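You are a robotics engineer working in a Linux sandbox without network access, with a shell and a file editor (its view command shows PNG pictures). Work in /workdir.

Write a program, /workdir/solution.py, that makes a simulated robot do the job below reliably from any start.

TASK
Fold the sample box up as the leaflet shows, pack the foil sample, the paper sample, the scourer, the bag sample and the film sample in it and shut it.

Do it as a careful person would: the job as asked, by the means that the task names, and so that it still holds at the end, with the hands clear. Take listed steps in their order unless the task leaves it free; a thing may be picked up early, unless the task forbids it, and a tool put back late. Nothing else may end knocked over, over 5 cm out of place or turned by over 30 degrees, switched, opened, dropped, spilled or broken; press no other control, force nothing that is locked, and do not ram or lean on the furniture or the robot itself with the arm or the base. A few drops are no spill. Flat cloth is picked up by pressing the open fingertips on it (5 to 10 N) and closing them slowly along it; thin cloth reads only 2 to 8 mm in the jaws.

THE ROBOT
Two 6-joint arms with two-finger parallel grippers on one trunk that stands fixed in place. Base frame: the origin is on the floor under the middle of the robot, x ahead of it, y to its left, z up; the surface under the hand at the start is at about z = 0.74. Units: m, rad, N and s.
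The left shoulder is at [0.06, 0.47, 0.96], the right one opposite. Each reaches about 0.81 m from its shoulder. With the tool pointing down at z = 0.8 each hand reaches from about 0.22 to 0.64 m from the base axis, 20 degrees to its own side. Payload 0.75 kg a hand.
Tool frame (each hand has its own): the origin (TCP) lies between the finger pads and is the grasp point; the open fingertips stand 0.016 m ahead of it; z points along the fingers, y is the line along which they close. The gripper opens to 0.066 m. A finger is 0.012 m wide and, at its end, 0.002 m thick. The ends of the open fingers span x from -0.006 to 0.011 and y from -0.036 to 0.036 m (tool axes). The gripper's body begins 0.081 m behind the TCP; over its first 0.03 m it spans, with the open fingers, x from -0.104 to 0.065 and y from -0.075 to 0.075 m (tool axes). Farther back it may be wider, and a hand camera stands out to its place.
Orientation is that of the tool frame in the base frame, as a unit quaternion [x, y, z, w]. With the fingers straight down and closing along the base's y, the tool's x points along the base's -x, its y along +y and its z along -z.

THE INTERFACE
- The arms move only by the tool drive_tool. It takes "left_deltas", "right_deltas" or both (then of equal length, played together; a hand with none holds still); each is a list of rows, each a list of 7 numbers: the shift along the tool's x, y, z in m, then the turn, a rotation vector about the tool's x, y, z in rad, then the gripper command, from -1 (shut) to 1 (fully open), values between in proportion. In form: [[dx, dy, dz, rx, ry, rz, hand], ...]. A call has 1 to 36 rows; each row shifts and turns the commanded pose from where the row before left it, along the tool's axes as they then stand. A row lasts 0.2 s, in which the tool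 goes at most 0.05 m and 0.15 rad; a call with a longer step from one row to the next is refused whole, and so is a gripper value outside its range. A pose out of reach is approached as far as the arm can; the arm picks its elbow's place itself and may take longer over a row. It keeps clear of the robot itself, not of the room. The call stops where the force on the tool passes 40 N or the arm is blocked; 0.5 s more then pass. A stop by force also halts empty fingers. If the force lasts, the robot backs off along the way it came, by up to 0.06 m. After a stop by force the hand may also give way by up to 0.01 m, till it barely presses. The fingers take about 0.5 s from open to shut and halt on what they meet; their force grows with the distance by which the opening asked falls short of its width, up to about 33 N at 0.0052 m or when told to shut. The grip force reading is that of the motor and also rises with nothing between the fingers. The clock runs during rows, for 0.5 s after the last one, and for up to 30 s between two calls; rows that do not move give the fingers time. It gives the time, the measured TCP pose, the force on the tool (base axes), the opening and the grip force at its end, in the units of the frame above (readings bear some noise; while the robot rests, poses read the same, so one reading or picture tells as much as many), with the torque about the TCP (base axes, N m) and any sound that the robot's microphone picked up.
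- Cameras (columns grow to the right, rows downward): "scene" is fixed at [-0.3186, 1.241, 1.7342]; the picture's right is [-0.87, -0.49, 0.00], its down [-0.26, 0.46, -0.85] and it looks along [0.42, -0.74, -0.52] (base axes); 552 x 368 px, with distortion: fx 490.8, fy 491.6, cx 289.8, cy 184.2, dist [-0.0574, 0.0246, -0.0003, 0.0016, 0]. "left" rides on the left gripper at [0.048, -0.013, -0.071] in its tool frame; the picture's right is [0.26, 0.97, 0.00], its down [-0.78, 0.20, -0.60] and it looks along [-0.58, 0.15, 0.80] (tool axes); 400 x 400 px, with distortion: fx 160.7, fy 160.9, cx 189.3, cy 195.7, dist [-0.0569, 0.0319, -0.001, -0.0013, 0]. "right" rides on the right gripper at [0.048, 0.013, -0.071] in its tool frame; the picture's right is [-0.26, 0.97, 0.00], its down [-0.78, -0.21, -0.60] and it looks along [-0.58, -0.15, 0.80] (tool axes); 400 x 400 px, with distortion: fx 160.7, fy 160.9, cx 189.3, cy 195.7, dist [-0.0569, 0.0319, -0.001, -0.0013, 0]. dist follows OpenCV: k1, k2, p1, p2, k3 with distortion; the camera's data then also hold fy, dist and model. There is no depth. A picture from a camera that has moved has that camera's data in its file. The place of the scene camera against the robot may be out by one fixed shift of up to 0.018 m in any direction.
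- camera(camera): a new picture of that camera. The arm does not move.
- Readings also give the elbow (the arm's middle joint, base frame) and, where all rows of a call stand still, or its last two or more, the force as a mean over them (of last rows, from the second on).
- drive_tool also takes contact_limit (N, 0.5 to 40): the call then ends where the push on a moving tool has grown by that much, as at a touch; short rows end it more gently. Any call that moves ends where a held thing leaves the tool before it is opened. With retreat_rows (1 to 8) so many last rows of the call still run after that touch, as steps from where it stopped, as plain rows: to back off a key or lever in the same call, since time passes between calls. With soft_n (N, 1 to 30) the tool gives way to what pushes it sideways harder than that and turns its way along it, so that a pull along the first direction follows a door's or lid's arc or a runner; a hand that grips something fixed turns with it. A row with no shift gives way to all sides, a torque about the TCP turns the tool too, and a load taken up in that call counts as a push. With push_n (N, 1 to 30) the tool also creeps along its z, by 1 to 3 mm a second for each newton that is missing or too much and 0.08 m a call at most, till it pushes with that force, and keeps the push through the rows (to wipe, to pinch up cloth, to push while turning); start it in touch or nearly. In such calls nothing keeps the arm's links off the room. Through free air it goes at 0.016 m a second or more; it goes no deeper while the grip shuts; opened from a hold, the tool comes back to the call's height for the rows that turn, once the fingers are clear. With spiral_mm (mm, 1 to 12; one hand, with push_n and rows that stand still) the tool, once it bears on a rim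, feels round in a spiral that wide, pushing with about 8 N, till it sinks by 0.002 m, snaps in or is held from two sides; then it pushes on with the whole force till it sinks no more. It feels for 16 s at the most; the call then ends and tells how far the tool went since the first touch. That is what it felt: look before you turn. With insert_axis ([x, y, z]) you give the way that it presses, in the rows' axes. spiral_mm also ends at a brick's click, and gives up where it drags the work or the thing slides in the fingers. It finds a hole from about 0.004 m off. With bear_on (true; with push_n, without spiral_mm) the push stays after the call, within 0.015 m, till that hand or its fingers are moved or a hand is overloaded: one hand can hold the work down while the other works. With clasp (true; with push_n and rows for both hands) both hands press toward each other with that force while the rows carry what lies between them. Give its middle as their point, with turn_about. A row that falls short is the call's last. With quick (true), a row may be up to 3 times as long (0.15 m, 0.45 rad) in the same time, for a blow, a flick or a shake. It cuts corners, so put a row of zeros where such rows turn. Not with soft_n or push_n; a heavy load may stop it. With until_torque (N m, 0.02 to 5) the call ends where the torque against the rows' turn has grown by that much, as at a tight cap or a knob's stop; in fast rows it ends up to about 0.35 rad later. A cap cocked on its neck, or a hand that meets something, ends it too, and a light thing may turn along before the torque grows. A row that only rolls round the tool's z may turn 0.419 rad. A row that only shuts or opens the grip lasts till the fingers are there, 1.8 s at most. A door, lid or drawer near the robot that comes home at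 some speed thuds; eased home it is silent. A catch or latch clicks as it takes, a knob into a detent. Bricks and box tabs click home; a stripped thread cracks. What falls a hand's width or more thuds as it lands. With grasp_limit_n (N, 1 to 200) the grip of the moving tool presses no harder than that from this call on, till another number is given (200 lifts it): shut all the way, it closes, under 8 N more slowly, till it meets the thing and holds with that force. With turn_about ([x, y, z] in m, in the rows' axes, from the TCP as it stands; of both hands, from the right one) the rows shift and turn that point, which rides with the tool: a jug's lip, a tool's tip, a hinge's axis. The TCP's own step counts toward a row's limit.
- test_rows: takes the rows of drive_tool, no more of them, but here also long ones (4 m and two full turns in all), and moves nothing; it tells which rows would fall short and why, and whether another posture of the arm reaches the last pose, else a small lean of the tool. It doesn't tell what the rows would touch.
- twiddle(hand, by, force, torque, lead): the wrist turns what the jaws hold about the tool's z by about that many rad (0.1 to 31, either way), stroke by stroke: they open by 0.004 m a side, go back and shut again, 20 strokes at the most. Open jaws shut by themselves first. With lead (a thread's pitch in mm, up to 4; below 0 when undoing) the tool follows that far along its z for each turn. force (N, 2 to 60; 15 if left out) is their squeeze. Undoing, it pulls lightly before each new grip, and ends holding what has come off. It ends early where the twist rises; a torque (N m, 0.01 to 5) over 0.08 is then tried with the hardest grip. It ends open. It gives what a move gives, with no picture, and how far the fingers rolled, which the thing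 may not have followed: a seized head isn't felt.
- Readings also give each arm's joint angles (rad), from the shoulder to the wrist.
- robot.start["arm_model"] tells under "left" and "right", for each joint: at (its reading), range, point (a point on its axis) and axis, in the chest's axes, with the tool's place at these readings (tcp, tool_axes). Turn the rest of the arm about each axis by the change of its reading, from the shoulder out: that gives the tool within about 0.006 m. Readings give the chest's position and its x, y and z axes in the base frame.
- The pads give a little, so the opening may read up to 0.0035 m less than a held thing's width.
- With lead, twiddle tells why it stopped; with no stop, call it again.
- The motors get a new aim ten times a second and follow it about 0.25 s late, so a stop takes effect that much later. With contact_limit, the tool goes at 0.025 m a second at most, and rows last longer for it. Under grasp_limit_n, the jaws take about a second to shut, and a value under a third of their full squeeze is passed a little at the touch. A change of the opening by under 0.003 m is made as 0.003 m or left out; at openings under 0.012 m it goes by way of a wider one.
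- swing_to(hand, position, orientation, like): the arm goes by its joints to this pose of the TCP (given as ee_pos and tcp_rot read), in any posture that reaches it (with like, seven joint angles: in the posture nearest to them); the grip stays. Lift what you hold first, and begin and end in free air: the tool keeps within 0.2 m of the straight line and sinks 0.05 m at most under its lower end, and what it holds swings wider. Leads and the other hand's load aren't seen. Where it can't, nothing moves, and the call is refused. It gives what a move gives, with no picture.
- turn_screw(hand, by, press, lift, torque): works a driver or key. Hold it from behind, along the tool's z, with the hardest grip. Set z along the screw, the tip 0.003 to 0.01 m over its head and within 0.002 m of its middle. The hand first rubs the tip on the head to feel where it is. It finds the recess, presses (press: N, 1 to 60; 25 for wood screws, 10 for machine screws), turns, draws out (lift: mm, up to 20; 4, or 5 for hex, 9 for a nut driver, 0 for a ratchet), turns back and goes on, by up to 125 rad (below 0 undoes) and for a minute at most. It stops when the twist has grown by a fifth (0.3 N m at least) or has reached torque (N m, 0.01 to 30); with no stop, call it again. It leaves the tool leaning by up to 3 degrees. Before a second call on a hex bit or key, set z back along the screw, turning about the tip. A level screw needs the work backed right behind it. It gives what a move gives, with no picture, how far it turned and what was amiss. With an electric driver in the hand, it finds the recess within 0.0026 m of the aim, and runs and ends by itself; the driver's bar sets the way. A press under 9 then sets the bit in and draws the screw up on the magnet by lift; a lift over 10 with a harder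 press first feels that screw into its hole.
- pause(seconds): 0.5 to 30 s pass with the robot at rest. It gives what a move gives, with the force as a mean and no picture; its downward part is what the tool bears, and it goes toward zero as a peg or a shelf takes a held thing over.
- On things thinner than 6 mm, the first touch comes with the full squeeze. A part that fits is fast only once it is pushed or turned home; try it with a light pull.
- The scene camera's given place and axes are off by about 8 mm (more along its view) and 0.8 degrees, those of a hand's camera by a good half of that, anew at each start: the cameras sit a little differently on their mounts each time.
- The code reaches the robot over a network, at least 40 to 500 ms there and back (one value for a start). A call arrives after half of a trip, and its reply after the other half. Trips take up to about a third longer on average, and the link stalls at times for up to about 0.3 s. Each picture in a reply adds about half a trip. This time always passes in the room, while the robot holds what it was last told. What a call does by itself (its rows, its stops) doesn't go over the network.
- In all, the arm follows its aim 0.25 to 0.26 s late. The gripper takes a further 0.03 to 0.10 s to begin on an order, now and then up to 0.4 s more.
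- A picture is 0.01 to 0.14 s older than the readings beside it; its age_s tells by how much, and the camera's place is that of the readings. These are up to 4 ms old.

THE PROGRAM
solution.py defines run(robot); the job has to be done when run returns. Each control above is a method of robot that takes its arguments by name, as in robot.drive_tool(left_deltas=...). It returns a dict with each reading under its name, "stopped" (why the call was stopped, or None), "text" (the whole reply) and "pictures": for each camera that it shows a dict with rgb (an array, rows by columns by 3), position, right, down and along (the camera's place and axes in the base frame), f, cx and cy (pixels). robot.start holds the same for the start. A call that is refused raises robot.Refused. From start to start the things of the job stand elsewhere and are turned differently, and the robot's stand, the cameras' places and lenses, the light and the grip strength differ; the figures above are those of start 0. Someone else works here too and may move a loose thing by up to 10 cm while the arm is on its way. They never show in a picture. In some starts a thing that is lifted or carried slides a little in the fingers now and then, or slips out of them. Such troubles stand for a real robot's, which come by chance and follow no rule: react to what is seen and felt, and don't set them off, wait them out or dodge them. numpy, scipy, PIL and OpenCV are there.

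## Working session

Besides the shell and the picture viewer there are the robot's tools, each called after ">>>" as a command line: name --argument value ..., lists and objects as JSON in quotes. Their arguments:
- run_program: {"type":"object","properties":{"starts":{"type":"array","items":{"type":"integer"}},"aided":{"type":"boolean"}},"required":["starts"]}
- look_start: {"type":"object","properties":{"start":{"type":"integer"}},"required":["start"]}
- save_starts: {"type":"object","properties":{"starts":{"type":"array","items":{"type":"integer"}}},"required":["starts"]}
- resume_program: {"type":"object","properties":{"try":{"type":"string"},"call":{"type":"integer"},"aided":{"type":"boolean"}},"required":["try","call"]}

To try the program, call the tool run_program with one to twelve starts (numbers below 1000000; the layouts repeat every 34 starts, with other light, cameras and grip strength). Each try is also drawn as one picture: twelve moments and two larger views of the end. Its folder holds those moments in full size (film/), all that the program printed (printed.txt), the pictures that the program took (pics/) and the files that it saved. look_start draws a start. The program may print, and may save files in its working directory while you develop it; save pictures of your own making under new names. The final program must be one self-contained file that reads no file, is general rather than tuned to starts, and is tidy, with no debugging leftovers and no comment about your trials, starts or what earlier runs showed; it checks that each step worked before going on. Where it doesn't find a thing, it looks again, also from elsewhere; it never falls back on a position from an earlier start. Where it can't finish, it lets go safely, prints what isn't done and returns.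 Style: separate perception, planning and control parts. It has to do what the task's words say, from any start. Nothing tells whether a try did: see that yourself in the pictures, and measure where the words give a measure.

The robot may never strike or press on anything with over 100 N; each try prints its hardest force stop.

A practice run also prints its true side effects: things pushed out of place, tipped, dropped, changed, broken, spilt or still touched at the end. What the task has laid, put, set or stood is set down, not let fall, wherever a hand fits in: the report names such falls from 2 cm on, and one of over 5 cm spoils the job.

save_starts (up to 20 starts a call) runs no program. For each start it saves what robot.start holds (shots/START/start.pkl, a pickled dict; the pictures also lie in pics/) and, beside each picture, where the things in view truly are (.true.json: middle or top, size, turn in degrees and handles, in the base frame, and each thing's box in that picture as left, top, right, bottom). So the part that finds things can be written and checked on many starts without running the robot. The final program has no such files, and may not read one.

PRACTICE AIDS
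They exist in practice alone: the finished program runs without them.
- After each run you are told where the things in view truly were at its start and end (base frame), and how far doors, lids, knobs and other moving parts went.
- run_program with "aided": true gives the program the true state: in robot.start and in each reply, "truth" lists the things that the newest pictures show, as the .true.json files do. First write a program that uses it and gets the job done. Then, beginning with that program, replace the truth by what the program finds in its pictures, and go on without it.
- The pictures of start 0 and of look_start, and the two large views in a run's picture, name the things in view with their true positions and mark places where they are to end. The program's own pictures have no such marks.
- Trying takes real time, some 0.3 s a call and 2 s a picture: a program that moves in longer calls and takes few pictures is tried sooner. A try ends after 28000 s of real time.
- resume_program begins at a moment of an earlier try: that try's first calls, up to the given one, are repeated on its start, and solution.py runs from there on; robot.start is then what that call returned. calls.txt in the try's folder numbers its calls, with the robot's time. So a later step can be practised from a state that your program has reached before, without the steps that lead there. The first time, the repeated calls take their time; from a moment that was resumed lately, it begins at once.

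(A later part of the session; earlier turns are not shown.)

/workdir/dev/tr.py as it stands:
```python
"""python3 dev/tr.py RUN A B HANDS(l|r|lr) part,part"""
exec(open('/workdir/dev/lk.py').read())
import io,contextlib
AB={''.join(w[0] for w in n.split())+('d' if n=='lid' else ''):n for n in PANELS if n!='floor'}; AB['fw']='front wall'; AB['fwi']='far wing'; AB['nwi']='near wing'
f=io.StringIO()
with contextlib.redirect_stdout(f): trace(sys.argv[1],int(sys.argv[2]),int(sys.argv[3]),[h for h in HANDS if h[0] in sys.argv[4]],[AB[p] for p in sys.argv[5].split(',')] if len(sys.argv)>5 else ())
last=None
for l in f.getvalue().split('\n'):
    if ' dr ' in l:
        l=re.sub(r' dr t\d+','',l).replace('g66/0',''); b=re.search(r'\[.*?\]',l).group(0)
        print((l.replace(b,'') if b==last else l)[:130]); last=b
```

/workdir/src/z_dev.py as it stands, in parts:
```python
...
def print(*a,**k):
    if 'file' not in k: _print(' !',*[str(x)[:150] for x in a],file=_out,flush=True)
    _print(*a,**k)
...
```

>>> run_program --starts '[69,72,75,77,79,80,84,90,94,96]' --aided true

```text
start 69: the program ran to its end; ended at 1154 s after 782 calls; force stops 0; side effects: none; picture: runs/095_start69/film.png
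truly, at the start (base frame, m): sample box middle [0.373, 0.047, 0.741], turned -166.0 degrees; foil sample middle [0.329, 0.342, 0.751], turned 95.0 degrees; sample box inside top [0.373, 0.045, 0.743], turned -166.0 degrees; paper sample middle [0.59, 0.302, 0.751], turned -25.0 degrees; scourer middle [0.303, -0.51, 0.751], turned 119.0 degrees; bag sample middle [0.262, -0.367, 0.753], turned 13.0 degrees; film sample middle [0.445, -0.403, 0.753], turned -18.0 degrees; sample box lid flap middle [0.453, -0.279, 0.741], turned to 0.0 degrees (shut 90.0, open 0.0); sample box lid middle [0.427, -0.175, 0.741], turned to 0.0 degrees (shut 90.0, open 0.0); sample box right lid wing middle [0.306, -0.208, 0.741], turned to 0.0 degrees (shut 90.0, open 0.0); sample box right side middle [0.24, 0.014, 0.741], turned to 0.0 degrees (shut 90.0, open 0.0); sample box right front ear middle [0.213, 0.126, 0.741], turned to -0.0 degrees (shut 90.0, open 0.0); sample box front wall middle [0.345, 0.16, 0.741], turned to -0.0 degrees (shut 90.0, open 0.0); sample box wall top middle [0.338, 0.19, 0.741], turned to -0.0 degrees (shut 90.0, open 0.0); sample box left lid wing middle [0.551, -0.148, 0.741], turned to 0.0 degrees (shut 90.0, open 0.0); sample box inner wall middle [0.331, 0.22, 0.741], turned to -0.0 degrees (shut 90.0, open 0.0)
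truly, at the end (base frame, m): sample box middle [0.384, 0.031, 0.741], turned -180.0 degrees; foil sample middle [0.449, 0.024, 0.754], turned 90.0 degrees; sample box inside top [0.384, 0.029, 0.743], turned -180.0 degrees; paper sample middle [0.403, 0.037, 0.754], turned -90.0 degrees; sample box wall top middle [0.383, 0.117, 0.797], turned to 84.2 degrees (shut 90.0, open 0.0); sample box front wall middle [0.383, 0.12, 0.769], turned to 89.6 degrees (shut 90.0, open 0.0); sample box lid flap middle [0.383, 0.109, 0.778], turned to 87.7 degrees (shut 90.0, open 0.0); sample box inner wall middle [0.383, 0.113, 0.77], turned to 96.2 degrees (shut 90.0, open 0.0); sample box back wall middle [0.385, -0.06, 0.769], turned to 87.6 degrees (shut 90.0, open 0.0); sample box right back ear middle [0.305, -0.056, 0.769], turned to 89.5 degrees (shut 90.0, open 0.0); sample box lid middle [0.384, 0.023, 0.799], turned to 90.8 degrees (shut 90.0, open 0.0); sample box left back ear middle [0.465, -0.055, 0.769], turned to 89.4 degrees (shut 90.0, open 0.0); sample box right lid wing middle [0.279, 0.026, 0.777], turned to 88.2 degrees (shut 90.0, open 0.0); sample box right side middle [0.275, 0.03, 0.769], turned to 90.3 degrees (shut 90.0, open 0.0); sample box left lid wing middle [0.489, 0.028, 0.777], turned to 88.0 degrees (shut 90.0, open 0.0); sample box left side middle [0.494, 0.032, 0.769], turned to 89.1 degrees (shut 90.0, open 0.0)
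truly, parts that move: sample box lid flap turns from 90 (shut) to 0 (open) degrees: 0 at the start, 0 to 110.1 on the way, 87.7 at the end; sample box lid turns from 90 (shut) to 0 (open) degrees: 0 at the start, -3 to 90.8 on the way, 90.8 at the end; sample box right lid wing turns from 90 (shut) to 0 (open) degrees: 0 at the start, 0 to 170.7 on the way, 88.2 at the end; sample box right side turns from 90 (shut) to 0 (open) degrees: 0 at the start, 0 to 159.9 on the way, 90.3 at the end; sample box right front ear turns from 90 (shut) to 0 (open) degrees: -0 at the start, -74.4 to 172 on the way, 89.6 at the end; sample box front wall turns from 90 (shut) to 0 (open) degrees: -0 at the start, -0.1 to 90.5 on the way, 89.6 at the end; sample box wall top turns from 90 (shut) to 0 (open) degrees: -0 at the start, -0.2 to 86.5 on the way, 84.2 at the end; sample box left lid wing turns from 90 (shut) to 0 (open) degrees: 0 at the start, 0 to 170.2 on the way, 88 at the end
Backing off: the jaws missed the near front ear

start 72: the program ran to its end; ended at 1161 s after 737 calls; force stops 0; side effects: none; picture: runs/095_start72/film.png
truly, at the start (base frame, m): sample box middle [0.425, 0.038, 0.741], turned -170.0 degrees; foil sample middle [0.396, 0.367, 0.751], turned -46.0 degrees; sample box inside top [0.425, 0.036, 0.743], turned -170.0 degrees; paper sample middle [0.649, 0.372, 0.751], turned 109.0 degrees; scourer middle [0.499, -0.458, 0.751], turned -72.0 degrees; bag sample middle [0.337, -0.403, 0.753], turned -35.0 degrees; film sample middle [0.531, -0.353, 0.753], turned 2.0 degrees; sample box lid flap middle [0.481, -0.293, 0.741], turned to 0.0 degrees (shut 90.0, open 0.0); sample box right lid wing middle [0.339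, -0.212, 0.741], turned to 0.0 degrees (shut 90.0, open 0.0); sample box lid middle [0.463, -0.187, 0.741], turned to 0.0 degrees (shut 90.0, open 0.0); sample box right front ear middle [0.271, 0.129, 0.741], turned to -0.0 degrees (shut 90.0, open 0.0); sample box right side middle [0.29, 0.015, 0.741], turned to 0.0 degrees (shut 90.0, open 0.0); sample box front wall middle [0.406, 0.153, 0.741], turned to -0.0 degrees (shut 90.0, open 0.0); sample box wall top middle [0.4, 0.183, 0.741], turned to -0.0 degrees (shut 90.0, open 0.0); sample box inner wall middle [0.395, 0.213, 0.741], turned to -0.0 degrees (shut 90.0, open 0.0); sample box back wall middle [0.444, -0.077, 0.741], turned to -0.0 degrees (shut 90.0, open 0.0)
truly, at the end (base frame, m): sample box middle [0.395, 0.038, 0.741], turned 180.0 degrees; foil sample middle [0.456, 0.033, 0.754], turned 89.0 degrees; sample box inside top [0.395, 0.036, 0.743], turned 180.0 degrees; paper sample middle [0.41, 0.035, 0.754], turned 90.0 degrees; sample box wall top middle [0.395, 0.124, 0.797], turned to 85.0 degrees (shut 90.0, open 0.0); sample box front wall middle [0.395, 0.127, 0.769], turned to 89.6 degrees (shut 90.0, open 0.0); sample box inner wall middle [0.395, 0.121, 0.77], turned to 95.5 degrees (shut 90.0, open 0.0); sample box back wall middle [0.395, -0.052, 0.769], turned to 87.7 degrees (shut 90.0, open 0.0); sample box right back ear middle [0.315, -0.048, 0.769], turned to 89.5 degrees (shut 90.0, open 0.0); sample box lid middle [0.395, 0.031, 0.796], turned to 92.7 degrees (shut 90.0, open 0.0); sample box left back ear middle [0.475, -0.048, 0.769], turned to 89.5 degrees (shut 90.0, open 0.0); sample box right lid wing middle [0.289, 0.034, 0.774], turned to 88.1 degrees (shut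 90.0, open 0.0); sample box right side middle [0.285, 0.038, 0.769], turned to 89.3 degrees (shut 90.0, open 0.0); sample box left lid wing middle [0.5, 0.034, 0.774], turned to 88.5 degrees (shut 90.0, open 0.0); sample box left side middle [0.504, 0.038, 0.769], turned to 89.3 degrees (shut 90.0, open 0.0); guide bar middle [0.539, 0.669, 0.751], turned 0.0 degrees
truly, parts that move: sample box lid flap turns from 90 (shut) to 0 (open) degrees: 0 at the start, 0 to 114.4 on the way, 85.9 at the end; sample box right lid wing turns from 90 (shut) to 0 (open) degrees: 0 at the start, 0 to 169.5 on the way, 88.1 at the end; sample box lid turns from 90 (shut) to 0 (open) degrees: 0 at the start, -1.5 to 92.7 on the way, 92.7 at the end; sample box right front ear turns from 90 (shut) to 0 (open) degrees: -0 at the start, -71.1 to 172 on the way, 89.6 at the end; sample box right side turns from 90 (shut) to 0 (open) degrees: 0 at the start, 0 to 159.8 on the way, 89.3 at the end; sample box front wall turns from 90 (shut) to 0 (open) degrees: -0 at the start, -0.1 to 90.6 on the way, 89.6 at the end; sample box wall top turns from 90 (shut) to 0 (open) degrees: -0 at the start, -0.1 to 87.3 on the way, 85 at the end; sample box inner wall turns from 90 (shut) to 0 (open) degrees: -0 at the start, -0.1 to 123.2 on the way, 95.5 at the end
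Backing off: the right hand cannot reach [476. -69. 817.]
Backing off: the right hand cannot reach [473. -67. 817.]

start 75: the program ran to its end; ended at 952 s after 571 calls; force stops 1, the hardest at 40 N; side effects: none; picture: runs/095_start75/film.png
truly, at the start (base frame, m): sample box middle [0.383, 0.061, 0.741], turned 167.0 degrees; foil sample middle [0.421, 0.372, 0.751], turned -85.0 degrees; sample box inside top [0.382, 0.06, 0.743], turned 167.0 degrees; paper sample middle [0.558, 0.312, 0.751], turned 82.0 degrees; scourer middle [0.537, -0.557, 0.751], turned -163.0 degrees; bag sample middle [0.354, -0.336, 0.753], turned 14.0 degrees; film sample middle [0.502, -0.405, 0.753], turned 7.0 degrees; sample box left lid wing middle [0.454, -0.193, 0.741], turned to 0.0 degrees (shut 90.0, open 0.0); sample box lid flap middle [0.307, -0.265, 0.741], turned to 0.0 degrees (shut 90.0, open 0.0); sample box lid middle [0.331, -0.161, 0.741], turned to 0.0 degrees (shut 90.0, open 0.0); sample box right side middle [0.249, 0.092, 0.741], turned to 0.0 degrees (shut 90.0, open 0.0); sample box left back ear middle [0.49, -0.081, 0.741], turned to 0.0 degrees (shut 90.0, open 0.0); sample box back wall middle [0.356, -0.053, 0.741], turned to -0.0 degrees (shut 90.0, open 0.0); sample box right back ear middle [0.224, -0.02, 0.741], turned to 0.0 degrees (shut 90.0, open 0.0); sample box right front ear middle [0.275, 0.204, 0.741], turned to -0.0 degrees (shut 90.0, open 0.0); sample box right lid wing middle [0.208, -0.136, 0.741], turned to 0.0 degrees (shut 90.0, open 0.0)
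truly, at the end (base frame, m): sample box middle [0.425, 0.007, 0.742], turned 176.0 degrees; foil sample middle [0.421, 0.372, 0.751], turned -85.0 degrees; sample box inside top [0.425, 0.005, 0.743], turned 176.0 degrees; paper sample middle [0.506, 0.361, 0.751], turned 90.0 degrees; scourer middle [0.537, -0.557, 0.751], turned -163.0 degrees; bag sample middle [0.386, -0.483, 0.753], turned 0.0 degrees; film sample middle [0.502, -0.405, 0.753], turned 7.0 degrees; sample box wall top middle [0.431, 0.093, 0.797], turned to 87.4 degrees (shut 90.0, open 0.0); sample box front wall middle [0.432, 0.096, 0.769], turned to 89.5 degrees (shut 90.0, open 0.0); sample box inner wall middle [0.431, 0.089, 0.77], turned to 91.9 degrees (shut 90.0, open 0.0); sample box lid flap middle [0.402, -0.328, 0.742], turned to 0.0 degrees (shut 90.0, open 0.0); sample box lid middle [0.41, -0.221, 0.741], turned to 0.0 degrees (shut 90.0, open 0.0); sample box right lid wing middle [0.284, -0.215, 0.742], turned to 0.3 degrees (shut 90.0, open 0.0); sample box left side middle [0.535, -0.001, 0.769], turned to 89.2 degrees (shut 90.0, open 0.0); sample box right side middle [0.316, 0.014, 0.769], turned to 89.2 degrees (shut 90.0, open 0.0); sample box left lid wing middle [0.535, -0.233, 0.742], turned to 0.3 degrees (shut 90.0, open 0.0)
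truly, parts that move: sample box left lid wing turns from 90 (shut) to 0 (open) degrees: 0 at the start, 0 to 0.4 on the way, 0.3 at the end; sample box lid flap turns from 90 (shut) to 0 (open) degrees: 0 at the start, 0 to 0 on the way, 0 at the end; sample box lid turns from 90 (shut) to 0 (open) degrees: 0 at the start, -0.1 to 0 on the way, 0 at the end; sample box right side turns from 90 (shut) to 0 (open) degrees: 0 at the start, 0 to 158.4 on the way, 89.2 at the end; sample box left back ear turns from 90 (shut) to 0 (open) degrees: 0 at the start, -34.6 to 172 on the way, 91.1 at the end; sample box back wall turns from 90 (shut) to 0 (open) degrees: -0 at the start, -0.1 to 2.5 on the way, 0.2 at the end; sample box right back ear turns from 90 (shut) to 0 (open) degrees: 0 at the start, -66.1 to 172 on the way, 91.3 at the end; sample box right front ear turns from 90 (shut) to 0 (open) degrees: -0 at the start, -66.2 to 172 on the way, 89.6 at the end
Backing off: stopped in row 2 (right hand): the force on the tool passed its limit at 40 N (the readings are from after the stop); the commanded pose is now the measured one

start 77: the program ran to its end; ended at 1118 s after 687 calls; force stops 0; side effects: none; picture: runs/095_start77/film.png
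truly, at the start (base frame, m): sample box middle [0.411, 0.014, 0.741], turned 150.0 degrees; foil sample middle [0.361, 0.324, 0.751], turned 128.0 degrees; sample box inside top [0.41, 0.012, 0.743], turned 150.0 degrees; paper sample middle [0.702, 0.248, 0.751], turned -119.0 degrees; scourer middle [0.424, -0.505, 0.751], turned -111.0 degrees; bag sample middle [0.341, -0.37, 0.753], turned 3.0 degrees; film sample middle [0.523, -0.39, 0.753], turned 21.0 degrees; sample box left lid wing middle [0.404, -0.25, 0.741], turned to 0.0 degrees (shut 90.0, open 0.0); sample box lid middle [0.297, -0.184, 0.741], turned to -0.0 degrees (shut 90.0, open 0.0); sample box left back ear middle [0.472, -0.154, 0.741], turned to 0.0 degrees (shut 90.0, open 0.0); sample box back wall middle [0.353, -0.087, 0.741], turned to -0.0 degrees (shut 90.0, open 0.0); sample box right side middle [0.293, 0.082, 0.741], turned to 0.0 degrees (shut 90.0, open 0.0); sample box lid flap middle [0.243, -0.277, 0.741], turned to 0.0 degrees (shut 90.0, open 0.0); sample box right back ear middle [0.235, -0.018, 0.741], turned to 0.0 degrees (shut 90.0, open 0.0); sample box right front ear middle [0.351, 0.182, 0.741], turned to -0.0 degrees (shut 90.0, open 0.0); sample box right lid wing middle [0.186, -0.124, 0.741], turned to 0.0 degrees (shut 90.0, open 0.0)
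truly, at the end (base frame, m): sample box middle [0.391, 0.035, 0.741], turned -180.0 degrees; foil sample middle [0.455, 0.033, 0.754], turned -90.0 degrees; sample box inside top [0.391, 0.033, 0.743], turned -180.0 degrees; paper sample middle [0.408, 0.03, 0.754], turned -89.0 degrees; sample box wall top middle [0.391, 0.121, 0.797], turned to 85.0 degrees (shut 90.0, open 0.0); sample box front wall middle [0.391, 0.124, 0.769], turned to 89.6 degrees (shut 90.0, open 0.0); sample box inner wall middle [0.391, 0.117, 0.77], turned to 95.4 degrees (shut 90.0, open 0.0); sample box back wall middle [0.392, -0.055, 0.769], turned to 87.9 degrees (shut 90.0, open 0.0); sample box right back ear middle [0.312, -0.052, 0.769], turned to 89.5 degrees (shut 90.0, open 0.0); sample box lid middle [0.391, 0.028, 0.796], turned to 92.5 degrees (shut 90.0, open 0.0); sample box left back ear middle [0.472, -0.051, 0.769], turned to 89.5 degrees (shut 90.0, open 0.0); sample box right lid wing middle [0.287, 0.031, 0.774], turned to 90.0 degrees (shut 90.0, open 0.0); sample box right side middle [0.282, 0.034, 0.769], turned to 89.3 degrees (shut 90.0, open 0.0); sample box left side middle [0.501, 0.035, 0.769], turned to 89.3 degrees (shut 90.0, open 0.0)
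truly, parts that move: sample box left lid wing turns from 90 (shut) to 0 (open) degrees: 0 at the start, 0 to 172 on the way, 88.9 at the end; sample box lid turns from 90 (shut) to 0 (open) degrees: -0 at the start, -1.3 to 92.5 on the way, 92.5 at the end; sample box left back ear turns from 90 (shut) to 0 (open) degrees: 0 at the start, -47.9 to 172 on the way, 89.5 at the end; sample box back wall turns from 90 (shut) to 0 (open) degrees: -0 at the start, -0.1 to 90.6 on the way, 87.9 at the end; sample box right side turns from 90 (shut) to 0 (open) degrees: 0 at the start, 0 to 160 on the way, 89.3 at the end; sample box lid flap turns from 90 (shut) to 0 (open) degrees: 0 at the start, 0 to 111.9 on the way, 86.1 at the end; sample box right back ear turns from 90 (shut) to 0 (open) degrees: 0 at the start, -72.7 to 172 on the way, 89.5 at the end; sample box right front ear turns from 90 (shut) to 0 (open) degrees: -0 at the start, -72.7 to 172 on the way, 89.6 at the end

start 79: the program ran to its end; ended at 1132 s after 689 calls; force stops 0; side effects: none; picture: runs/095_start79/film.png
truly, at the start (base frame, m): sample box middle [0.398, 0.075, 0.741], turned 175.0 degrees; foil sample middle [0.374, 0.401, 0.751], turned 176.0 degrees; sample box inside top [0.398, 0.073, 0.743], turned 175.0 degrees; paper sample middle [0.626, 0.31, 0.751], turned -31.0 degrees; scourer middle [0.331, -0.442, 0.751], turned -58.0 degrees; bag sample middle [0.344, -0.331, 0.753], turned -2.0 degrees; film sample middle [0.547, -0.335, 0.753], turned 11.0 degrees; sample box lid flap middle [0.368, -0.259, 0.741], turned to 0.0 degrees (shut 90.0, open 0.0); sample box lid middle [0.377, -0.152, 0.741], turned to 0.0 degrees (shut 90.0, open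 0.0); sample box right lid wing middle [0.251, -0.144, 0.741], turned to 0.0 degrees (shut 90.0, open 0.0); sample box left lid wing middle [0.502, -0.167, 0.741], turned to 0.0 degrees (shut 90.0, open 0.0); sample box back wall middle [0.387, -0.041, 0.741], turned to -0.0 degrees (shut 90.0, open 0.0); sample box right front ear middle [0.272, 0.202, 0.741], turned to -0.0 degrees (shut 90.0, open 0.0); sample box right side middle [0.262, 0.088, 0.741], turned to 0.0 degrees (shut 90.0, open 0.0); sample box front wall middle [0.409, 0.191, 0.741], turned to -0.0 degrees (shut 90.0, open 0.0); sample box wall top middle [0.411, 0.222, 0.741], turned to -0.0 degrees (shut 90.0, open 0.0)
truly, at the end (base frame, m): sample box middle [0.393, 0.034, 0.741], turned -180.0 degrees; foil sample middle [0.458, 0.028, 0.754], turned -90.0 degrees; sample box inside top [0.393, 0.032, 0.743], turned -180.0 degrees; paper sample middle [0.412, 0.038, 0.754], turned -89.0 degrees; sample box wall top middle [0.392, 0.12, 0.797], turned to 82.7 degrees (shut 90.0, open 0.0); sample box front wall middle [0.392, 0.123, 0.769], turned to 89.6 degrees (shut 90.0, open 0.0); sample box inner wall middle [0.392, 0.117, 0.77], turned to 97.7 degrees (shut 90.0, open 0.0); sample box back wall middle [0.393, -0.056, 0.769], turned to 87.7 degrees (shut 90.0, open 0.0); sample box right back ear middle [0.314, -0.052, 0.769], turned to 89.5 degrees (shut 90.0, open 0.0); sample box lid middle [0.393, 0.027, 0.797], turned to 92.2 degrees (shut 90.0, open 0.0); sample box left back ear middle [0.473, -0.052, 0.769], turned to 89.5 degrees (shut 90.0, open 0.0); sample box right lid wing middle [0.288, 0.03, 0.775], turned to 89.9 degrees (shut 90.0, open 0.0); sample box right side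 middle [0.284, 0.033, 0.769], turned to 90.9 degrees (shut 90.0, open 0.0); sample box left lid wing middle [0.498, 0.031, 0.775], turned to 88.1 degrees (shut 90.0, open 0.0); sample box left side middle [0.502, 0.035, 0.769], turned to 89.7 degrees (shut 90.0, open 0.0)
truly, parts that move: sample box lid flap turns from 90 (shut) to 0 (open) degrees: 0 at the start, 0 to 110.9 on the way, 86.4 at the end; sample box lid turns from 90 (shut) to 0 (open) degrees: 0 at the start, -2.1 to 92.2 on the way, 92.2 at the end; sample box right lid wing turns from 90 (shut) to 0 (open) degrees: 0 at the start, 0 to 169.7 on the way, 89.9 at the end; sample box left lid wing turns from 90 (shut) to 0 (open) degrees: 0 at the start, 0 to 172 on the way, 88.1 at the end; sample box back wall turns from 90 (shut) to 0 (open) degrees: -0 at the start, -0 to 90.5 on the way, 87.7 at the end; sample box right front ear turns from 90 (shut) to 0 (open) degrees: -0 at the start, -76.4 to 172 on the way, 89.6 at the end; sample box right side turns from 90 (shut) to 0 (open) degrees: 0 at the start, 0 to 160.4 on the way, 90.9 at the end; sample box front wall turns from 90 (shut) to 0 (open) degrees: -0 at the start, -0.1 to 90.5 on the way, 89.6 at the end

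start 80: the program ran to its end; ended at 870 s after 590 calls; force stops 0; side effects: none; picture: runs/095_start80/film.png
truly, at the start (base frame, m): sample box middle [0.381, 0.021, 0.741], turned 178.0 degrees; foil sample middle [0.408, 0.361, 0.751], turned -145.0 degrees; sample box inside top [0.381, 0.02, 0.743], turned 178.0 degrees; paper sample middle [0.596, 0.328, 0.751], turned -147.0 degrees; scourer middle [0.441, -0.547, 0.751], turned -35.0 degrees; bag sample middle [0.327, -0.404, 0.753], turned -16.0 degrees; film sample middle [0.508, -0.361, 0.753], turned 31.0 degrees; sample box lid flap middle [0.372, -0.314, 0.741], turned to 0.0 degrees (shut 90.0, open 0.0); sample box left lid wing middle [0.501, -0.213, 0.741], turned to 0.0 degrees (shut 90.0, open 0.0); sample box lid middle [0.375, -0.207, 0.741], turned to 0.0 degrees (shut 90.0, open 0.0); sample box front wall middle [0.384, 0.138, 0.741], turned to -0.0 degrees (shut 90.0, open 0.0); sample box wall top middle [0.385, 0.169, 0.741], turned to -0.0 degrees (shut 90.0, open 0.0); sample box right front ear middle [0.248, 0.14, 0.741], turned to -0.0 degrees (shut 90.0, open 0.0); sample box inner wall middle [0.386, 0.199, 0.741], turned to -0.0 degrees (shut 90.0, open 0.0); sample box left back ear middle [0.515, -0.097, 0.741], turned to 0.0 degrees (shut 90.0, open 0.0); sample box back wall middle [0.378, -0.095, 0.741], turned to -0.0 degrees (shut 90.0, open 0.0)
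truly, at the end (base frame, m): sample box middle [0.391, 0.027, 0.741], turned 179.0 degrees; foil sample middle [0.453, 0.022, 0.754], turned -91.0 degrees; sample box inside top [0.391, 0.025, 0.743], turned 179.0 degrees; paper sample middle [0.407, 0.023, 0.754], turned 90.0 degrees; scourer middle [0.521, -0.589, 0.751], turned -34.0 degrees; bag sample middle [0.327, -0.404, 0.753], turned -16.0 degrees; film sample middle [0.506, -0.427, 0.753], turned 30.0 degrees; sample box lid flap middle [0.385, -0.285, 0.823], turned to 55.3 degrees (shut 90.0, open 0.0); sample box wall top middle [0.392, 0.113, 0.797], turned to 82.7 degrees (shut 90.0, open 0.0); sample box front wall middle [0.392, 0.116, 0.769], turned to 89.5 degrees (shut 90.0, open 0.0); sample box inner wall middle [0.392, 0.109, 0.77], turned to 96.4 degrees (shut 90.0, open 0.0); sample box left lid wing middle [0.492, -0.195, 0.801], turned to 88.4 degrees (shut 90.0, open 0.0); sample box lid middle [0.387, -0.196, 0.779], turned to -1.3 degrees (shut 90.0, open 0.0); sample box right lid wing middle [0.282, -0.192, 0.801], turned to 90.1 degrees (shut 90.0, open 0.0); sample box right side middle [0.281, 0.029, 0.769], turned to 89.0 degrees (shut 90.0, open 0.0); sample box left side middle [0.5, 0.025, 0.769], turned to 89.0 degrees (shut 90.0, open 0.0)
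truly, parts that move: sample box lid flap turns from 90 (shut) to 0 (open) degrees: 0 at the start, 0 to 112.1 on the way, 55.3 at the end; sample box left lid wing turns from 90 (shut) to 0 (open) degrees: 0 at the start, 0 to 172 on the way, 88.4 at the end; sample box lid turns from 90 (shut) to 0 (open) degrees: 0 at the start, -1.3 to 5.7 on the way, -1.3 at the end; sample box front wall turns from 90 (shut) to 0 (open) degrees: -0 at the start, -0.1 to 91.3 on the way, 89.5 at the end; sample box wall top turns from 90 (shut) to 0 (open) degrees: -0 at the start, -0 to 84.5 on the way, 82.7 at the end; sample box right front ear turns from 90 (shut) to 0 (open) degrees: -0 at the start, -70.3 to 172 on the way, 89.6 at the end; sample box inner wall turns from 90 (shut) to 0 (open) degrees: -0 at the start, -0.1 to 123.6 on the way, 96.4 at the end; sample box left back ear turns from 90 (shut) to 0 (open) degrees: 0 at the start, -38.9 to 172 on the way, 90.4 at the end

start 84: the program ran to its end; ended at 1165 s after 713 calls; force stops 0; side effects: none; picture: runs/095_start84/film.png
truly, at the start (base frame, m): sample box middle [0.402, 0.037, 0.741], turned 170.0 degrees; foil sample middle [0.356, 0.351, 0.751], turned -23.0 degrees; sample box inside top [0.402, 0.035, 0.743], turned 170.0 degrees; paper sample middle [0.646, 0.303, 0.751], turned -113.0 degrees; scourer middle [0.498, -0.539, 0.751], turned -155.0 degrees; bag sample middle [0.322, -0.408, 0.753], turned 6.0 degrees; film sample middle [0.526, -0.401, 0.753], turned -36.0 degrees; sample box front wall middle [0.422, 0.152, 0.741], turned to -0.0 degrees (shut 90.0, open 0.0); sample box wall top middle [0.427, 0.182, 0.741], turned to -0.0 degrees (shut 90.0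, open 0.0); sample box inner wall middle [0.432, 0.212, 0.741], turned to -0.0 degrees (shut 90.0, open 0.0); sample box right front ear middle [0.287, 0.173, 0.741], turned to -0.0 degrees (shut 90.0, open 0.0); sample box right side middle [0.267, 0.06, 0.741], turned to 0.0 degrees (shut 90.0, open 0.0); sample box left front ear middle [0.556, 0.127, 0.741], turned to -0.0 degrees (shut 90.0, open 0.0); sample box left side middle [0.537, 0.013, 0.741], turned to 0.0 degrees (shut 90.0, open 0.0); sample box back wall middle [0.382, -0.078, 0.741], turned to -0.0 degrees (shut 90.0, open 0.0); sample box lid middle [0.363, -0.188, 0.741], turned to 0.0 degrees (shut 90.0, open 0.0)
truly, at the end (base frame, m): sample box middle [0.385, 0.03, 0.741], turned 179.0 degrees; foil sample middle [0.45, 0.027, 0.754], turned 89.0 degrees; sample box inside top [0.385, 0.029, 0.743], turned 179.0 degrees; paper sample middle [0.404, 0.027, 0.754], turned -91.0 degrees; sample box wall top middle [0.386, 0.116, 0.797], turned to 85.9 degrees (shut 90.0, open 0.0); sample box front wall middle [0.386, 0.12, 0.769], turned to 89.6 degrees (shut 90.0, open 0.0); sample box inner wall middle [0.386, 0.113, 0.77], turned to 94.5 degrees (shut 90.0, open 0.0); sample box lid flap middle [0.386, 0.109, 0.772], turned to 85.8 degrees (shut 90.0, open 0.0); sample box back wall middle [0.383, -0.06, 0.769], turned to 87.7 degrees (shut 90.0, open 0.0); sample box right back ear middle [0.304, -0.054, 0.769], turned to 89.5 degrees (shut 90.0, open 0.0); sample box lid middle [0.385, 0.023, 0.796], turned to 92.8 degrees (shut 90.0, open 0.0); sample box left back ear middle [0.463, -0.057, 0.769], turned to 89.5 degrees (shut 90.0, open 0.0); sample box right lid wing middle [0.28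, 0.028, 0.774], turned to 89.9 degrees (shut 90.0, open 0.0); sample box right side middle [0.276, 0.032, 0.769], turned to 90.9 degrees (shut 90.0, open 0.0); sample box left side middle [0.494, 0.029, 0.769], turned to 89.4 degrees (shut 90.0, open 0.0)
truly, parts that move: sample box front wall turns from 90 (shut) to 0 (open) degrees: -0 at the start, -0.1 to 90.5 on the way, 89.6 at the end; sample box wall top turns from 90 (shut) to 0 (open) degrees: -0 at the start, -0 to 89.6 on the way, 85.9 at the end; sample box inner wall turns from 90 (shut) to 0 (open) degrees: -0 at the start, -0.1 to 122.7 on the way, 94.5 at the end; sample box right front ear turns from 90 (shut) to 0 (open) degrees: -0 at the start, -76.5 to 172 on the way, 89.6 at the end; sample box right side turns from 90 (shut) to 0 (open) degrees: 0 at the start, 0 to 160.4 on the way, 90.9 at the end; sample box left front ear turns from 90 (shut) to 0 (open) degrees: -0 at the start, -29.7 to 172 on the way, 89.6 at the end; sample box left side turns from 90 (shut) to 0 (open) degrees: 0 at the start, 0 to 147.7 on the way, 89.4 at the end; sample box back wall turns from 90 (shut) to 0 (open) degrees: -0 at the start, -0.1 to 90.6 on the way, 87.7 at the end

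start 90: the program ran to its end; ended at 1018 s after 631 calls; force stops 0; side effects: none; picture: runs/095_start90/film.png
truly, at the start (base frame, m): sample box middle [0.37, 0.008, 0.741], turned 178.0 degrees; foil sample middle [0.371, 0.319, 0.751], turned 147.0 degrees; sample box inside top [0.37, 0.007, 0.743], turned 178.0 degrees; paper sample middle [0.676, 0.366, 0.751], turned 180.0 degrees; scourer middle [0.333, -0.501, 0.751], turned 41.0 degrees; bag sample middle [0.32, -0.415, 0.753], turned 2.0 degrees; film sample middle [0.554, -0.4, 0.753], turned 21.0 degrees; sample box left lid wing middle [0.489, -0.227, 0.741], turned to 0.0 degrees (shut 90.0, open 0.0); sample box lid middle [0.363, -0.22, 0.741], turned to 0.0 degrees (shut 90.0, open 0.0); sample box lid flap middle [0.36, -0.327, 0.741], turned to 0.0 degrees (shut 90.0, open 0.0); sample box left back ear middle [0.503, -0.111, 0.741], turned to 0.0 degrees (shut 90.0, open 0.0); sample box back wall middle [0.367, -0.108, 0.741], turned to -0.0 degrees (shut 90.0, open 0.0); sample box front wall middle [0.373, 0.125, 0.741], turned to -0.0 degrees (shut 90.0, open 0.0); sample box wall top middle [0.374, 0.156, 0.741], turned to -0.0 degrees (shut 90.0, open 0.0); sample box right lid wing middle [0.237, -0.22, 0.741], turned to 0.0 degrees (shut 90.0, open 0.0); sample box inner wall middle [0.375, 0.186, 0.741], turned to -0.0 degrees (shut 90.0, open 0.0)
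truly, at the end (base frame, m): sample box middle [0.391, 0.028, 0.741], turned 179.0 degrees; foil sample middle [0.46, 0.024, 0.754], turned -91.0 degrees; sample box inside top [0.391, 0.026, 0.743], turned 179.0 degrees; paper sample middle [0.412, 0.031, 0.754], turned 91.0 degrees; film sample middle [0.327, 0.027, 0.756], turned 90.0 degrees; sample box wall top middle [0.393, 0.114, 0.797], turned to 82.0 degrees (shut 90.0, open 0.0); sample box front wall middle [0.393, 0.117, 0.769], turned to 89.6 degrees (shut 90.0, open 0.0); sample box inner wall middle [0.393, 0.11, 0.77], turned to 98.3 degrees (shut 90.0, open 0.0); sample box lid flap middle [0.393, 0.106, 0.774], turned to 86.5 degrees (shut 90.0, open 0.0); sample box back wall middle [0.39, -0.063, 0.769], turned to 87.7 degrees (shut 90.0, open 0.0); sample box right back ear middle [0.31, -0.057, 0.769], turned to 89.5 degrees (shut 90.0, open 0.0); sample box lid middle [0.391, 0.021, 0.797], turned to 92.0 degrees (shut 90.0, open 0.0); sample box left back ear middle [0.47, -0.059, 0.769], turned to 89.5 degrees (shut 90.0, open 0.0); sample box right lid wing middle [0.286, 0.026, 0.775], turned to 88.0 degrees (shut 90.0, open 0.0); sample box right side middle [0.282, 0.029, 0.769], turned to 89.2 degrees (shut 90.0, open 0.0); sample box left lid wing middle [0.496, 0.023, 0.775], turned to 88.9 degrees (shut 90.0, open 0.0)
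truly, parts that move: sample box left lid wing turns from 90 (shut) to 0 (open) degrees: 0 at the start, 0 to 172 on the way, 88.9 at the end; sample box lid turns from 90 (shut) to 0 (open) degrees: 0 at the start, -1.3 to 92 on the way, 92 at the end; sample box lid flap turns from 90 (shut) to 0 (open) degrees: 0 at the start, 0 to 109.9 on the way, 86.5 at the end; sample box left back ear turns from 90 (shut) to 0 (open) degrees: 0 at the start, -36.5 to 172 on the way, 89.5 at the end; sample box back wall turns from 90 (shut) to 0 (open) degrees: -0 at the start, -0.1 to 90.7 on the way, 87.7 at the end; sample box front wall turns from 90 (shut) to 0 (open) degrees: -0 at the start, -0 to 90.5 on the way, 89.6 at the end; sample box wall top turns from 90 (shut) to 0 (open) degrees: -0 at the start, -0.6 to 85.4 on the way, 82 at the end; sample box right lid wing turns from 90 (shut) to 0 (open) degrees: 0 at the start, 0 to 170 on the way, 88 at the end
Backing off: stopped in row 6 (left hand): the held thing left the tool; the commanded pose is now the measured one

start 94: the program ran to its end; ended at 1316 s after 707 calls; force stops 0; side effects: none; picture: runs/095_start94/film.png
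truly, at the start (base frame, m): sample box middle [0.401, 0.017, 0.741], turned 179.0 degrees; foil sample middle [0.348, 0.321, 0.751], turned 83.0 degrees; sample box inside top [0.401, 0.015, 0.743], turned 179.0 degrees; paper sample middle [0.668, 0.304, 0.751], turned -119.0 degrees; scourer middle [0.388, -0.504, 0.751], turned -60.0 degrees; bag sample middle [0.411, -0.381, 0.753], turned -13.0 degrees; film sample middle [0.58, -0.369, 0.753], turned 24.0 degrees; sample box front wall middle [0.403, 0.133, 0.741], turned to -0.0 degrees (shut 90.0, open 0.0); sample box right side middle [0.264, 0.019, 0.741], turned to 0.0 degrees (shut 90.0, open 0.0); sample box right front ear middle [0.267, 0.135, 0.741], turned to -0.0 degrees (shut 90.0, open 0.0); sample box wall top middle [0.404, 0.164, 0.741], turned to -0.0 degrees (shut 90.0, open 0.0); sample box inner wall middle [0.405, 0.195, 0.741], turned to -0.0 degrees (shut 90.0, open 0.0); sample box lid flap middle [0.394, -0.319, 0.741], turned to 0.0 degrees (shut 90.0, open 0.0); sample box back wall middle [0.399, -0.1, 0.741], turned to -0.0 degrees (shut 90.0, open 0.0); sample box right back ear middle [0.262, -0.096, 0.741], turned to 0.0 degrees (shut 90.0, open 0.0); sample box lid middle [0.396, -0.212, 0.741], turned to 0.0 degrees (shut 90.0, open 0.0)
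truly, at the end (base frame, m): sample box middle [0.391, 0.031, 0.741], turned 179.0 degrees; foil sample middle [0.456, 0.031, 0.754], turned -90.0 degrees; sample box inside top [0.391, 0.029, 0.743], turned 179.0 degrees; paper sample middle [0.411, 0.022, 0.754], turned -91.0 degrees; sample box wall top middle [0.392, 0.117, 0.797], turned to 80.6 degrees (shut 90.0, open 0.0); sample box front wall middle [0.392, 0.12, 0.769], turned to 89.6 degrees (shut 90.0, open 0.0); sample box inner wall middle [0.392, 0.114, 0.771], turned to 99.8 degrees (shut 90.0, open 0.0); sample box back wall middle [0.39, -0.059, 0.769], turned to 87.7 degrees (shut 90.0, open 0.0); sample box right back ear middle [0.31, -0.054, 0.769], turned to 89.6 degrees (shut 90.0, open 0.0); sample box lid middle [0.391, 0.024, 0.796], turned to 92.6 degrees (shut 90.0, open 0.0); sample box left back ear middle [0.47, -0.056, 0.769], turned to 89.6 degrees (shut 90.0, open 0.0); sample box right lid wing middle [0.286, 0.029, 0.774], turned to 88.1 degrees (shut 90.0, open 0.0); sample box right side middle [0.282, 0.033, 0.769], turned to 89.3 degrees (shut 90.0, open 0.0); sample box left side middle [0.5, 0.03, 0.769], turned to 89.3 degrees (shut 90.0, open 0.0)
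truly, parts that move: sample box front wall turns from 90 (shut) to 0 (open) degrees: -0 at the start, -0.1 to 90.5 on the way, 89.6 at the end; sample box right side turns from 90 (shut) to 0 (open) degrees: 0 at the start, 0 to 160.7 on the way, 89.3 at the end; sample box right front ear turns from 90 (shut) to 0 (open) degrees: -0 at the start, -74.8 to 172 on the way, 89.6 at the end; sample box wall top turns from 90 (shut) to 0 (open) degrees: -0 at the start, -0.1 to 83.8 on the way, 80.6 at the end; sample box inner wall turns from 90 (shut) to 0 (open) degrees: -0 at the start, -0.1 to 132.4 on the way, 99.8 at the end; sample box lid flap turns from 90 (shut) to 0 (open) degrees: 0 at the start, 0 to 111.8 on the way, 86 at the end; sample box back wall turns from 90 (shut) to 0 (open) degrees: -0 at the start, -0.1 to 90.5 on the way, 87.7 at the end; sample box right back ear turns from 90 (shut) to 0 (open) degrees: 0 at the start, -74.8 to 172 on the way, 89.6 at the end
Backing off: stopped in row 3 (left hand): the held thing left the tool; the commanded pose is now the measured one

start 96: the program ran to its end; ended at 1264 s after 715 calls; force stops 0; side effects: none; picture: runs/095_start96/film.png
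truly, at the start (base frame, m): sample box middle [0.464, 0.006, 0.741], turned -174.0 degrees; foil sample middle [0.378, 0.435, 0.751], turned -142.0 degrees; sample box inside top [0.464, 0.004, 0.743], turned -174.0 degrees; paper sample middle [0.643, 0.258, 0.751], turned -123.0 degrees; scourer middle [0.389, -0.558, 0.751], turned 47.0 degrees; bag sample middle [0.336, -0.359, 0.753], turned -26.0 degrees; film sample middle [0.513, -0.401, 0.753], turned 9.0 degrees; sample box right lid wing middle [0.362, -0.238, 0.741], turned to 0.0 degrees (shut 90.0, open 0.0); sample box right back ear middle [0.34, -0.123, 0.741], turned to 0.0 degrees (shut 90.0, open 0.0); sample box lid middle [0.487, -0.221, 0.741], turned to 0.0 degrees (shut 90.0, open 0.0); sample box right front ear middle [0.316, 0.106, 0.741], turned to -0.0 degrees (shut 90.0, open 0.0); sample box back wall middle [0.476, -0.11, 0.741], turned to -0.0 degrees (shut 90.0, open 0.0); sample box right side middle [0.328, -0.008, 0.741], turned to 0.0 degrees (shut 90.0, open 0.0); sample box front wall middle [0.452, 0.122, 0.741], turned to -0.0 degrees (shut 90.0, open 0.0); sample box wall top middle [0.449, 0.153, 0.741], turned to -0.0 degrees (shut 90.0, open 0.0); sample box lid flap middle [0.498, -0.328, 0.741], turned to 0.0 degrees (shut 90.0, open 0.0)
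truly, at the end (base frame, m): sample box middle [0.391, 0.032, 0.741], turned 180.0 degrees; foil sample middle [0.455, 0.022, 0.754], turned -91.0 degrees; sample box inside top [0.391, 0.03, 0.743], turned 180.0 degrees; paper sample middle [0.408, 0.028, 0.754], turned -90.0 degrees; sample box wall top middle [0.391, 0.118, 0.797], turned to 86.7 degrees (shut 90.0, open 0.0); sample box front wall middle [0.391, 0.121, 0.769], turned to 89.5 degrees (shut 90.0, open 0.0); sample box inner wall middle [0.391, 0.114, 0.77], turned to 93.8 degrees (shut 90.0, open 0.0); sample box back wall middle [0.39, -0.059, 0.769], turned to 87.7 degrees (shut 90.0, open 0.0); sample box right back ear middle [0.31, -0.054, 0.769], turned to 89.5 degrees (shut 90.0, open 0.0); sample box lid middle [0.391, 0.025, 0.796], turned to 92.8 degrees (shut 90.0, open 0.0); sample box left back ear middle [0.47, -0.055, 0.769], turned to 89.5 degrees (shut 90.0, open 0.0); sample box right lid wing middle [0.286, 0.028, 0.774], turned to 89.2 degrees (shut 90.0, open 0.0); sample box right side middle [0.282, 0.032, 0.769], turned to 89.8 degrees (shut 90.0, open 0.0); sample box left side middle [0.5, 0.031, 0.769], turned to 89.9 degrees (shut 90.0, open 0.0)
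truly, parts that move: sample box right lid wing turns from 90 (shut) to 0 (open) degrees: 0 at the start, 0 to 172 on the way, 89.2 at the end; sample box right back ear turns from 90 (shut) to 0 (open) degrees: 0 at the start, -74.7 to 172 on the way, 89.5 at the end; sample box lid turns from 90 (shut) to 0 (open) degrees: 0 at the start, -1.4 to 92.8 on the way, 92.8 at the end; sample box right front ear turns from 90 (shut) to 0 (open) degrees: -0 at the start, -74.8 to 172 on the way, 89.6 at the end; sample box back wall turns from 90 (shut) to 0 (open) degrees: -0 at the start, -0.1 to 90.6 on the way, 87.7 at the end; sample box right side turns from 90 (shut) to 0 (open) degrees: 0 at the start, 0 to 160.5 on the way, 89.8 at the end; sample box front wall turns from 90 (shut) to 0 (open) degrees: -0 at the start, -0.1 to 90.5 on the way, 89.5 at the end; sample box wall top turns from 90 (shut) to 0 (open) degrees: -0 at the start, -0.6 to 89.5 on the way, 86.7 at the end
```

```bash
cd /workdir; for s in 69 72 75 77 79 80 84 90 94 96; do echo == $s; python3 - runs/095_start$s/out.txt <<'E'
import sys,re
out=[]
for l in open(sys.argv[1]).read().split('\n'):
    m=re.match(r'(\d+) #(\d+) t(\d+) (.*)',l)
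    if m: out.append(['%s#%s'%(m[1],m[2]),0,[]])
    elif l.startswith(('FAILED','Trace')): out[-1][2].append(l[:120])
    elif l.startswith(' !') or 'STOP' in l: out[-1][2].append(re.sub(r'stopped in row|\(the read.*|; the comm.*|Backing off:','',l.strip())[:70])
    elif re.match(r'  #\d+ t',l): out[-1][1]+=1
print(' '.join('%s:%d%s'%(a,b,c if c else '') for a,b,c in out if c or b>{5:4,8:4,9:3,12:6}.get(int(a.split('#')[0]),2)))
E
done
```

```text
== 69
4#114:3 5#164:6 6#236:3 7#265:4 8#329:5['!  the jaws missed the near front ear', '#368 STOP  7 (left hand): the held thing left the tool'] 10#445:1['#453 STOP  3 (left hand): the held thing left the tool'] 20#715:3
== 72
5#143:8['#160 STOP  7 (left hand): the held thing left the tool', '!  the right hand cannot reach [476. -69. 817.]', '!  the right hand cannot reach [473. -67. 817.]', '#245 STOP  7 (right hand): the held thing left the tool'] 6#251:3 10#406:1['#414 STOP  3 (left hand): the held thing left the tool']
== 75
4#109:3 5#160:6 6#232:3 7#261:6 10#433:3['#441 STOP  3 (left hand): the held thing left the tool', '#456 STOP  2 (right hand): the force on the tool passed its limit at 4', '!   2 (right hand): the force on the tool passed its limit at 40 N ', 'FAILED stopped in row 2 (right hand): the force on the tool passed its limit at 40 N (the readings are from after the st']
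== 77
8#265:4['#310 STOP  7 (right hand): the held thing left the tool'] 10#359:1['#367 STOP  3 (left hand): the held thing left the tool', '#369 STOP  3 (left hand): the held thing left the tool']
== 79
6#195:3 7#224:3 8#274:6
== 80
4#89:2['#101 STOP  3 (left hand): the held thing left the tool'] 6#175:3 17#533:0['FAILED it did not take']
== 84
4#90:3 5#140:4['#185 STOP  7 (right hand): the held thing left the tool'] 6#191:3 7#220:3 8#271:6['#288 STOP  7 (left hand): the held thing left the tool', '#332 STOP  7 (right hand): the held thing left the tool'] 10#381:1['#389 STOP  3 (left hand): the held thing left the tool']
== 90
4#68:2['#80 STOP  2 (left hand): the held thing left the tool'] 8#204:4['#249 STOP  7 (right hand): the held thing left the tool', '#250 STOP  1 (right hand): the held thing left the tool'] 10#299:1['#307 STOP  3 (left hand): the held thing left the tool', '#309 STOP  3 (left hand): the held thing left the tool'] 16#494:1['#505 STOP  6 (left hand): the held thing left the tool', '!   6 (left hand): the held thing left the tool']
== 94
4#129:2['#141 STOP  1 (left hand): the held thing left the tool'] 10#359:1['#367 STOP  3 (left hand): the held thing left the tool', '#369 STOP  3 (left hand): the held thing left the tool'] 16#559:1['#575 STOP  3 (left hand): the held thing left the tool', '!   3 (left hand): the held thing left the tool']
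== 96
3#93:3 4#119:6 6#251:3 8#314:4['#359 STOP  7 (right hand): the held thing left the tool']
```

```bash
cd /workdir; sed -n '/^9 #/,$p' runs/095_start75/out.txt | cut -c1-170; python3 dev/tr.py 095_start75 436 462 lr fw,wt,iw,ffe,nfe | cut -c1-125
```

```text
9 #390 t640 raise the front wall
  #410 t673 [417.2, 20.8, -3.9] e(-6 4 0.1) a0.99 iw=16/14
  #423 t698 [418.7, 19.9, -4.3] e(-4 4 -0.3) a0.92 iw=61/57
  #433 t715 [418.5, 19.9, -4.6] e(-4 4 -0.6) a0.94 fw=22/21 iw=58/58
10 #433 t715 roll the inner wall over and latch it
  #441 STOP stopped in row 3 (left hand): the held thing left the tool; the commanded pose is now the measured one
  #455 heard: click, click
  #456 STOP stopped in row 2 (right hand): the force on the tool passed its limit at 40 N (the readings are from after the stop); the commande
 ! Backing off: stopped in row 2 (right hand): the force on the tool passed its limit at 40 N (the readings are from after the stop); the commanded pose is now the me
  #471 t780 [419.5, 16.4, -4.1] e(-6 3 -0.1) a0.93 fw=94/90 ~wt=0/80 iw=91/99 ~ns=81/89
  #515 latch_front_wall False
  #520 t865 [419.9, 13.3, -4.3] e(-6 3 -0.3) a0.91 fw=86/90 ~wt=36/88 iw=70/91 ~ns=81/89
  #565 latch_front_wall False
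  #570 t950 [419.7, 11.3, -4.3] e(-5 4 -0.3) a0.92 fw=89/90 ~wt=36/87 iw=70/92 ~ns=81/89
FAILED stopped in row 2 (right hand): the force on the tool passed its limit at 40 N (the readings are from after the stop); the commanded pose is now the measured one
end #571 t950 fw=90 wt=87 iw=92 bw=0 ld=0 f=0 fs=89 ffe=90 fbe=91 fw=0 ns=89 nfe=90 nbe=91 nw=0
436 [418 19 -4.3]  l(57 81 64) F(22 -8 -8) r(-1 -51 6)g5/0 F(1 -0 18) 68 1 58 91 91 
437   l(56 75 80) F(4 0 4) r(-1 -51 6)g5/0 F(2 -0 19) 84 1 58 91 91 
438   l(57 72 70)g53/0 F(-17 12 11) r(-1 -51 5)g5/0 F(2 2 18) 86 2 68 91 91 
439   l(53 72 44)g54/1 F(-12 9 7) r(-1 -51 5)g5/0 F(1 -1 18) 83 7 97 92 91 
440   l(53 69 41)g52/6 F(-3 1 14) r(-1 -51 5)g5/0 F(2 1 17) 86 7 99 96 91 
441   l(52 72 20)g46/1 F(-2 1 1) r(-0 -51 7)g5/0 F(1 -0 2) 90 10 122 90 91 stopped in row 3 (left hand): the held thing left 
442   l(53 73 20)g46/1 F(5 -4 1) r(-0 -51 7)g5/0 F(1 1 1) 90 10 123 90 91 
443 [419 20 -5.3]  l(52 74 22)g36/10 F(-19 11 1) r(-1 -52 7)g5/0 F(1 0 1) 90 17 124 90 91 
444 [422 19 -6.3]  l(53 86 25)g8/29 F(-9 8 4) r(-1 -51 7)g5/0 F(2 0 0) 90 57 122 90 91 
445 [423 19 -6.3]  l(52 86 25)g8/29 F(-8 6 2) r(2 -45 13)g5/0 F(0 -3 -7) 90 58 121 90 91 
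446 [423 18 -6.3]  l(51 87 23)g8/29 F(-8 6 3) r(2 -42 138)g5/0 F(-2 -2 -9) 90 59 121 90 90 
448 [424 18 -5.3]  l(52 85 23)g8/30 F(-5 4 2) r(-77 95 89)g0/26 F(-9 -15 7) 90 59 120 90 90 
449   l(52 85 23)g8/29 F(-4 4 2) r(-76 95 74)g0/26 F(-10 -12 9) 90 59 120 90 90 
450   l(53 86 23)g8/29 F(-4 5 1) r(-75 96 71)g0/26 F(-10 -14 12) 90 59 120 90 90 
451   l(53 86 23)g9/7 F(-2 2 3) r(-75 97 72)g0/26 F(-5 -7 8) 90 60 120 90 90 
452 [426 17 -4.3]  l(52 86 22)g9/6 F(-4 4 2) r(-76 98 67)g0/26 F(0 1 14) 90 60 119 90 90 
453   l(52 85 21)g9/7 F(-2 3 0) r(-76 98 66)g0/25 F(6 8 20) 90 63 117 90 90 
454   l(52 86 20)g9/6 F(-2 3 -1) r(-75 98 66)g0/26 F(3 9 26) 90 68 112 90 90 
455   l(52 85 20)g9/8 F(3 -2 -1) r(-75 97 64)g0/26 F(4 11 32) 90 80 101 90 90 
456 [421 16 -4.3]  l(56 87 21)g30/0 F(2 -2 1) r(-67 97 64)g0/0 F(-3 -3 -1) 90 80 99 90 90 stopped in row 2 (right hand): the 
457   l(57 87 21)g44/0 F(-3 4 -1) r(-68 98 64)g0/0 F(-2 -3 0) 90 80 99 90 90 
458   l(46 95 143)g44/0 F(-2 2 -8) r(-68 98 64)g0/0 F(-1 -2 1) 90 80 99 90 90 
459   l(46 94 145)g44/0 F(5 -3 -6) r(-61 111 130)g14/0 F(-2 -3 -7) 90 80 99 90 90 
460   l(45 93 146)g44/0 F(7 -6 -7) r(-63 98 235)g14/0 F(10 16 -9) 90 80 99 90 90 
```

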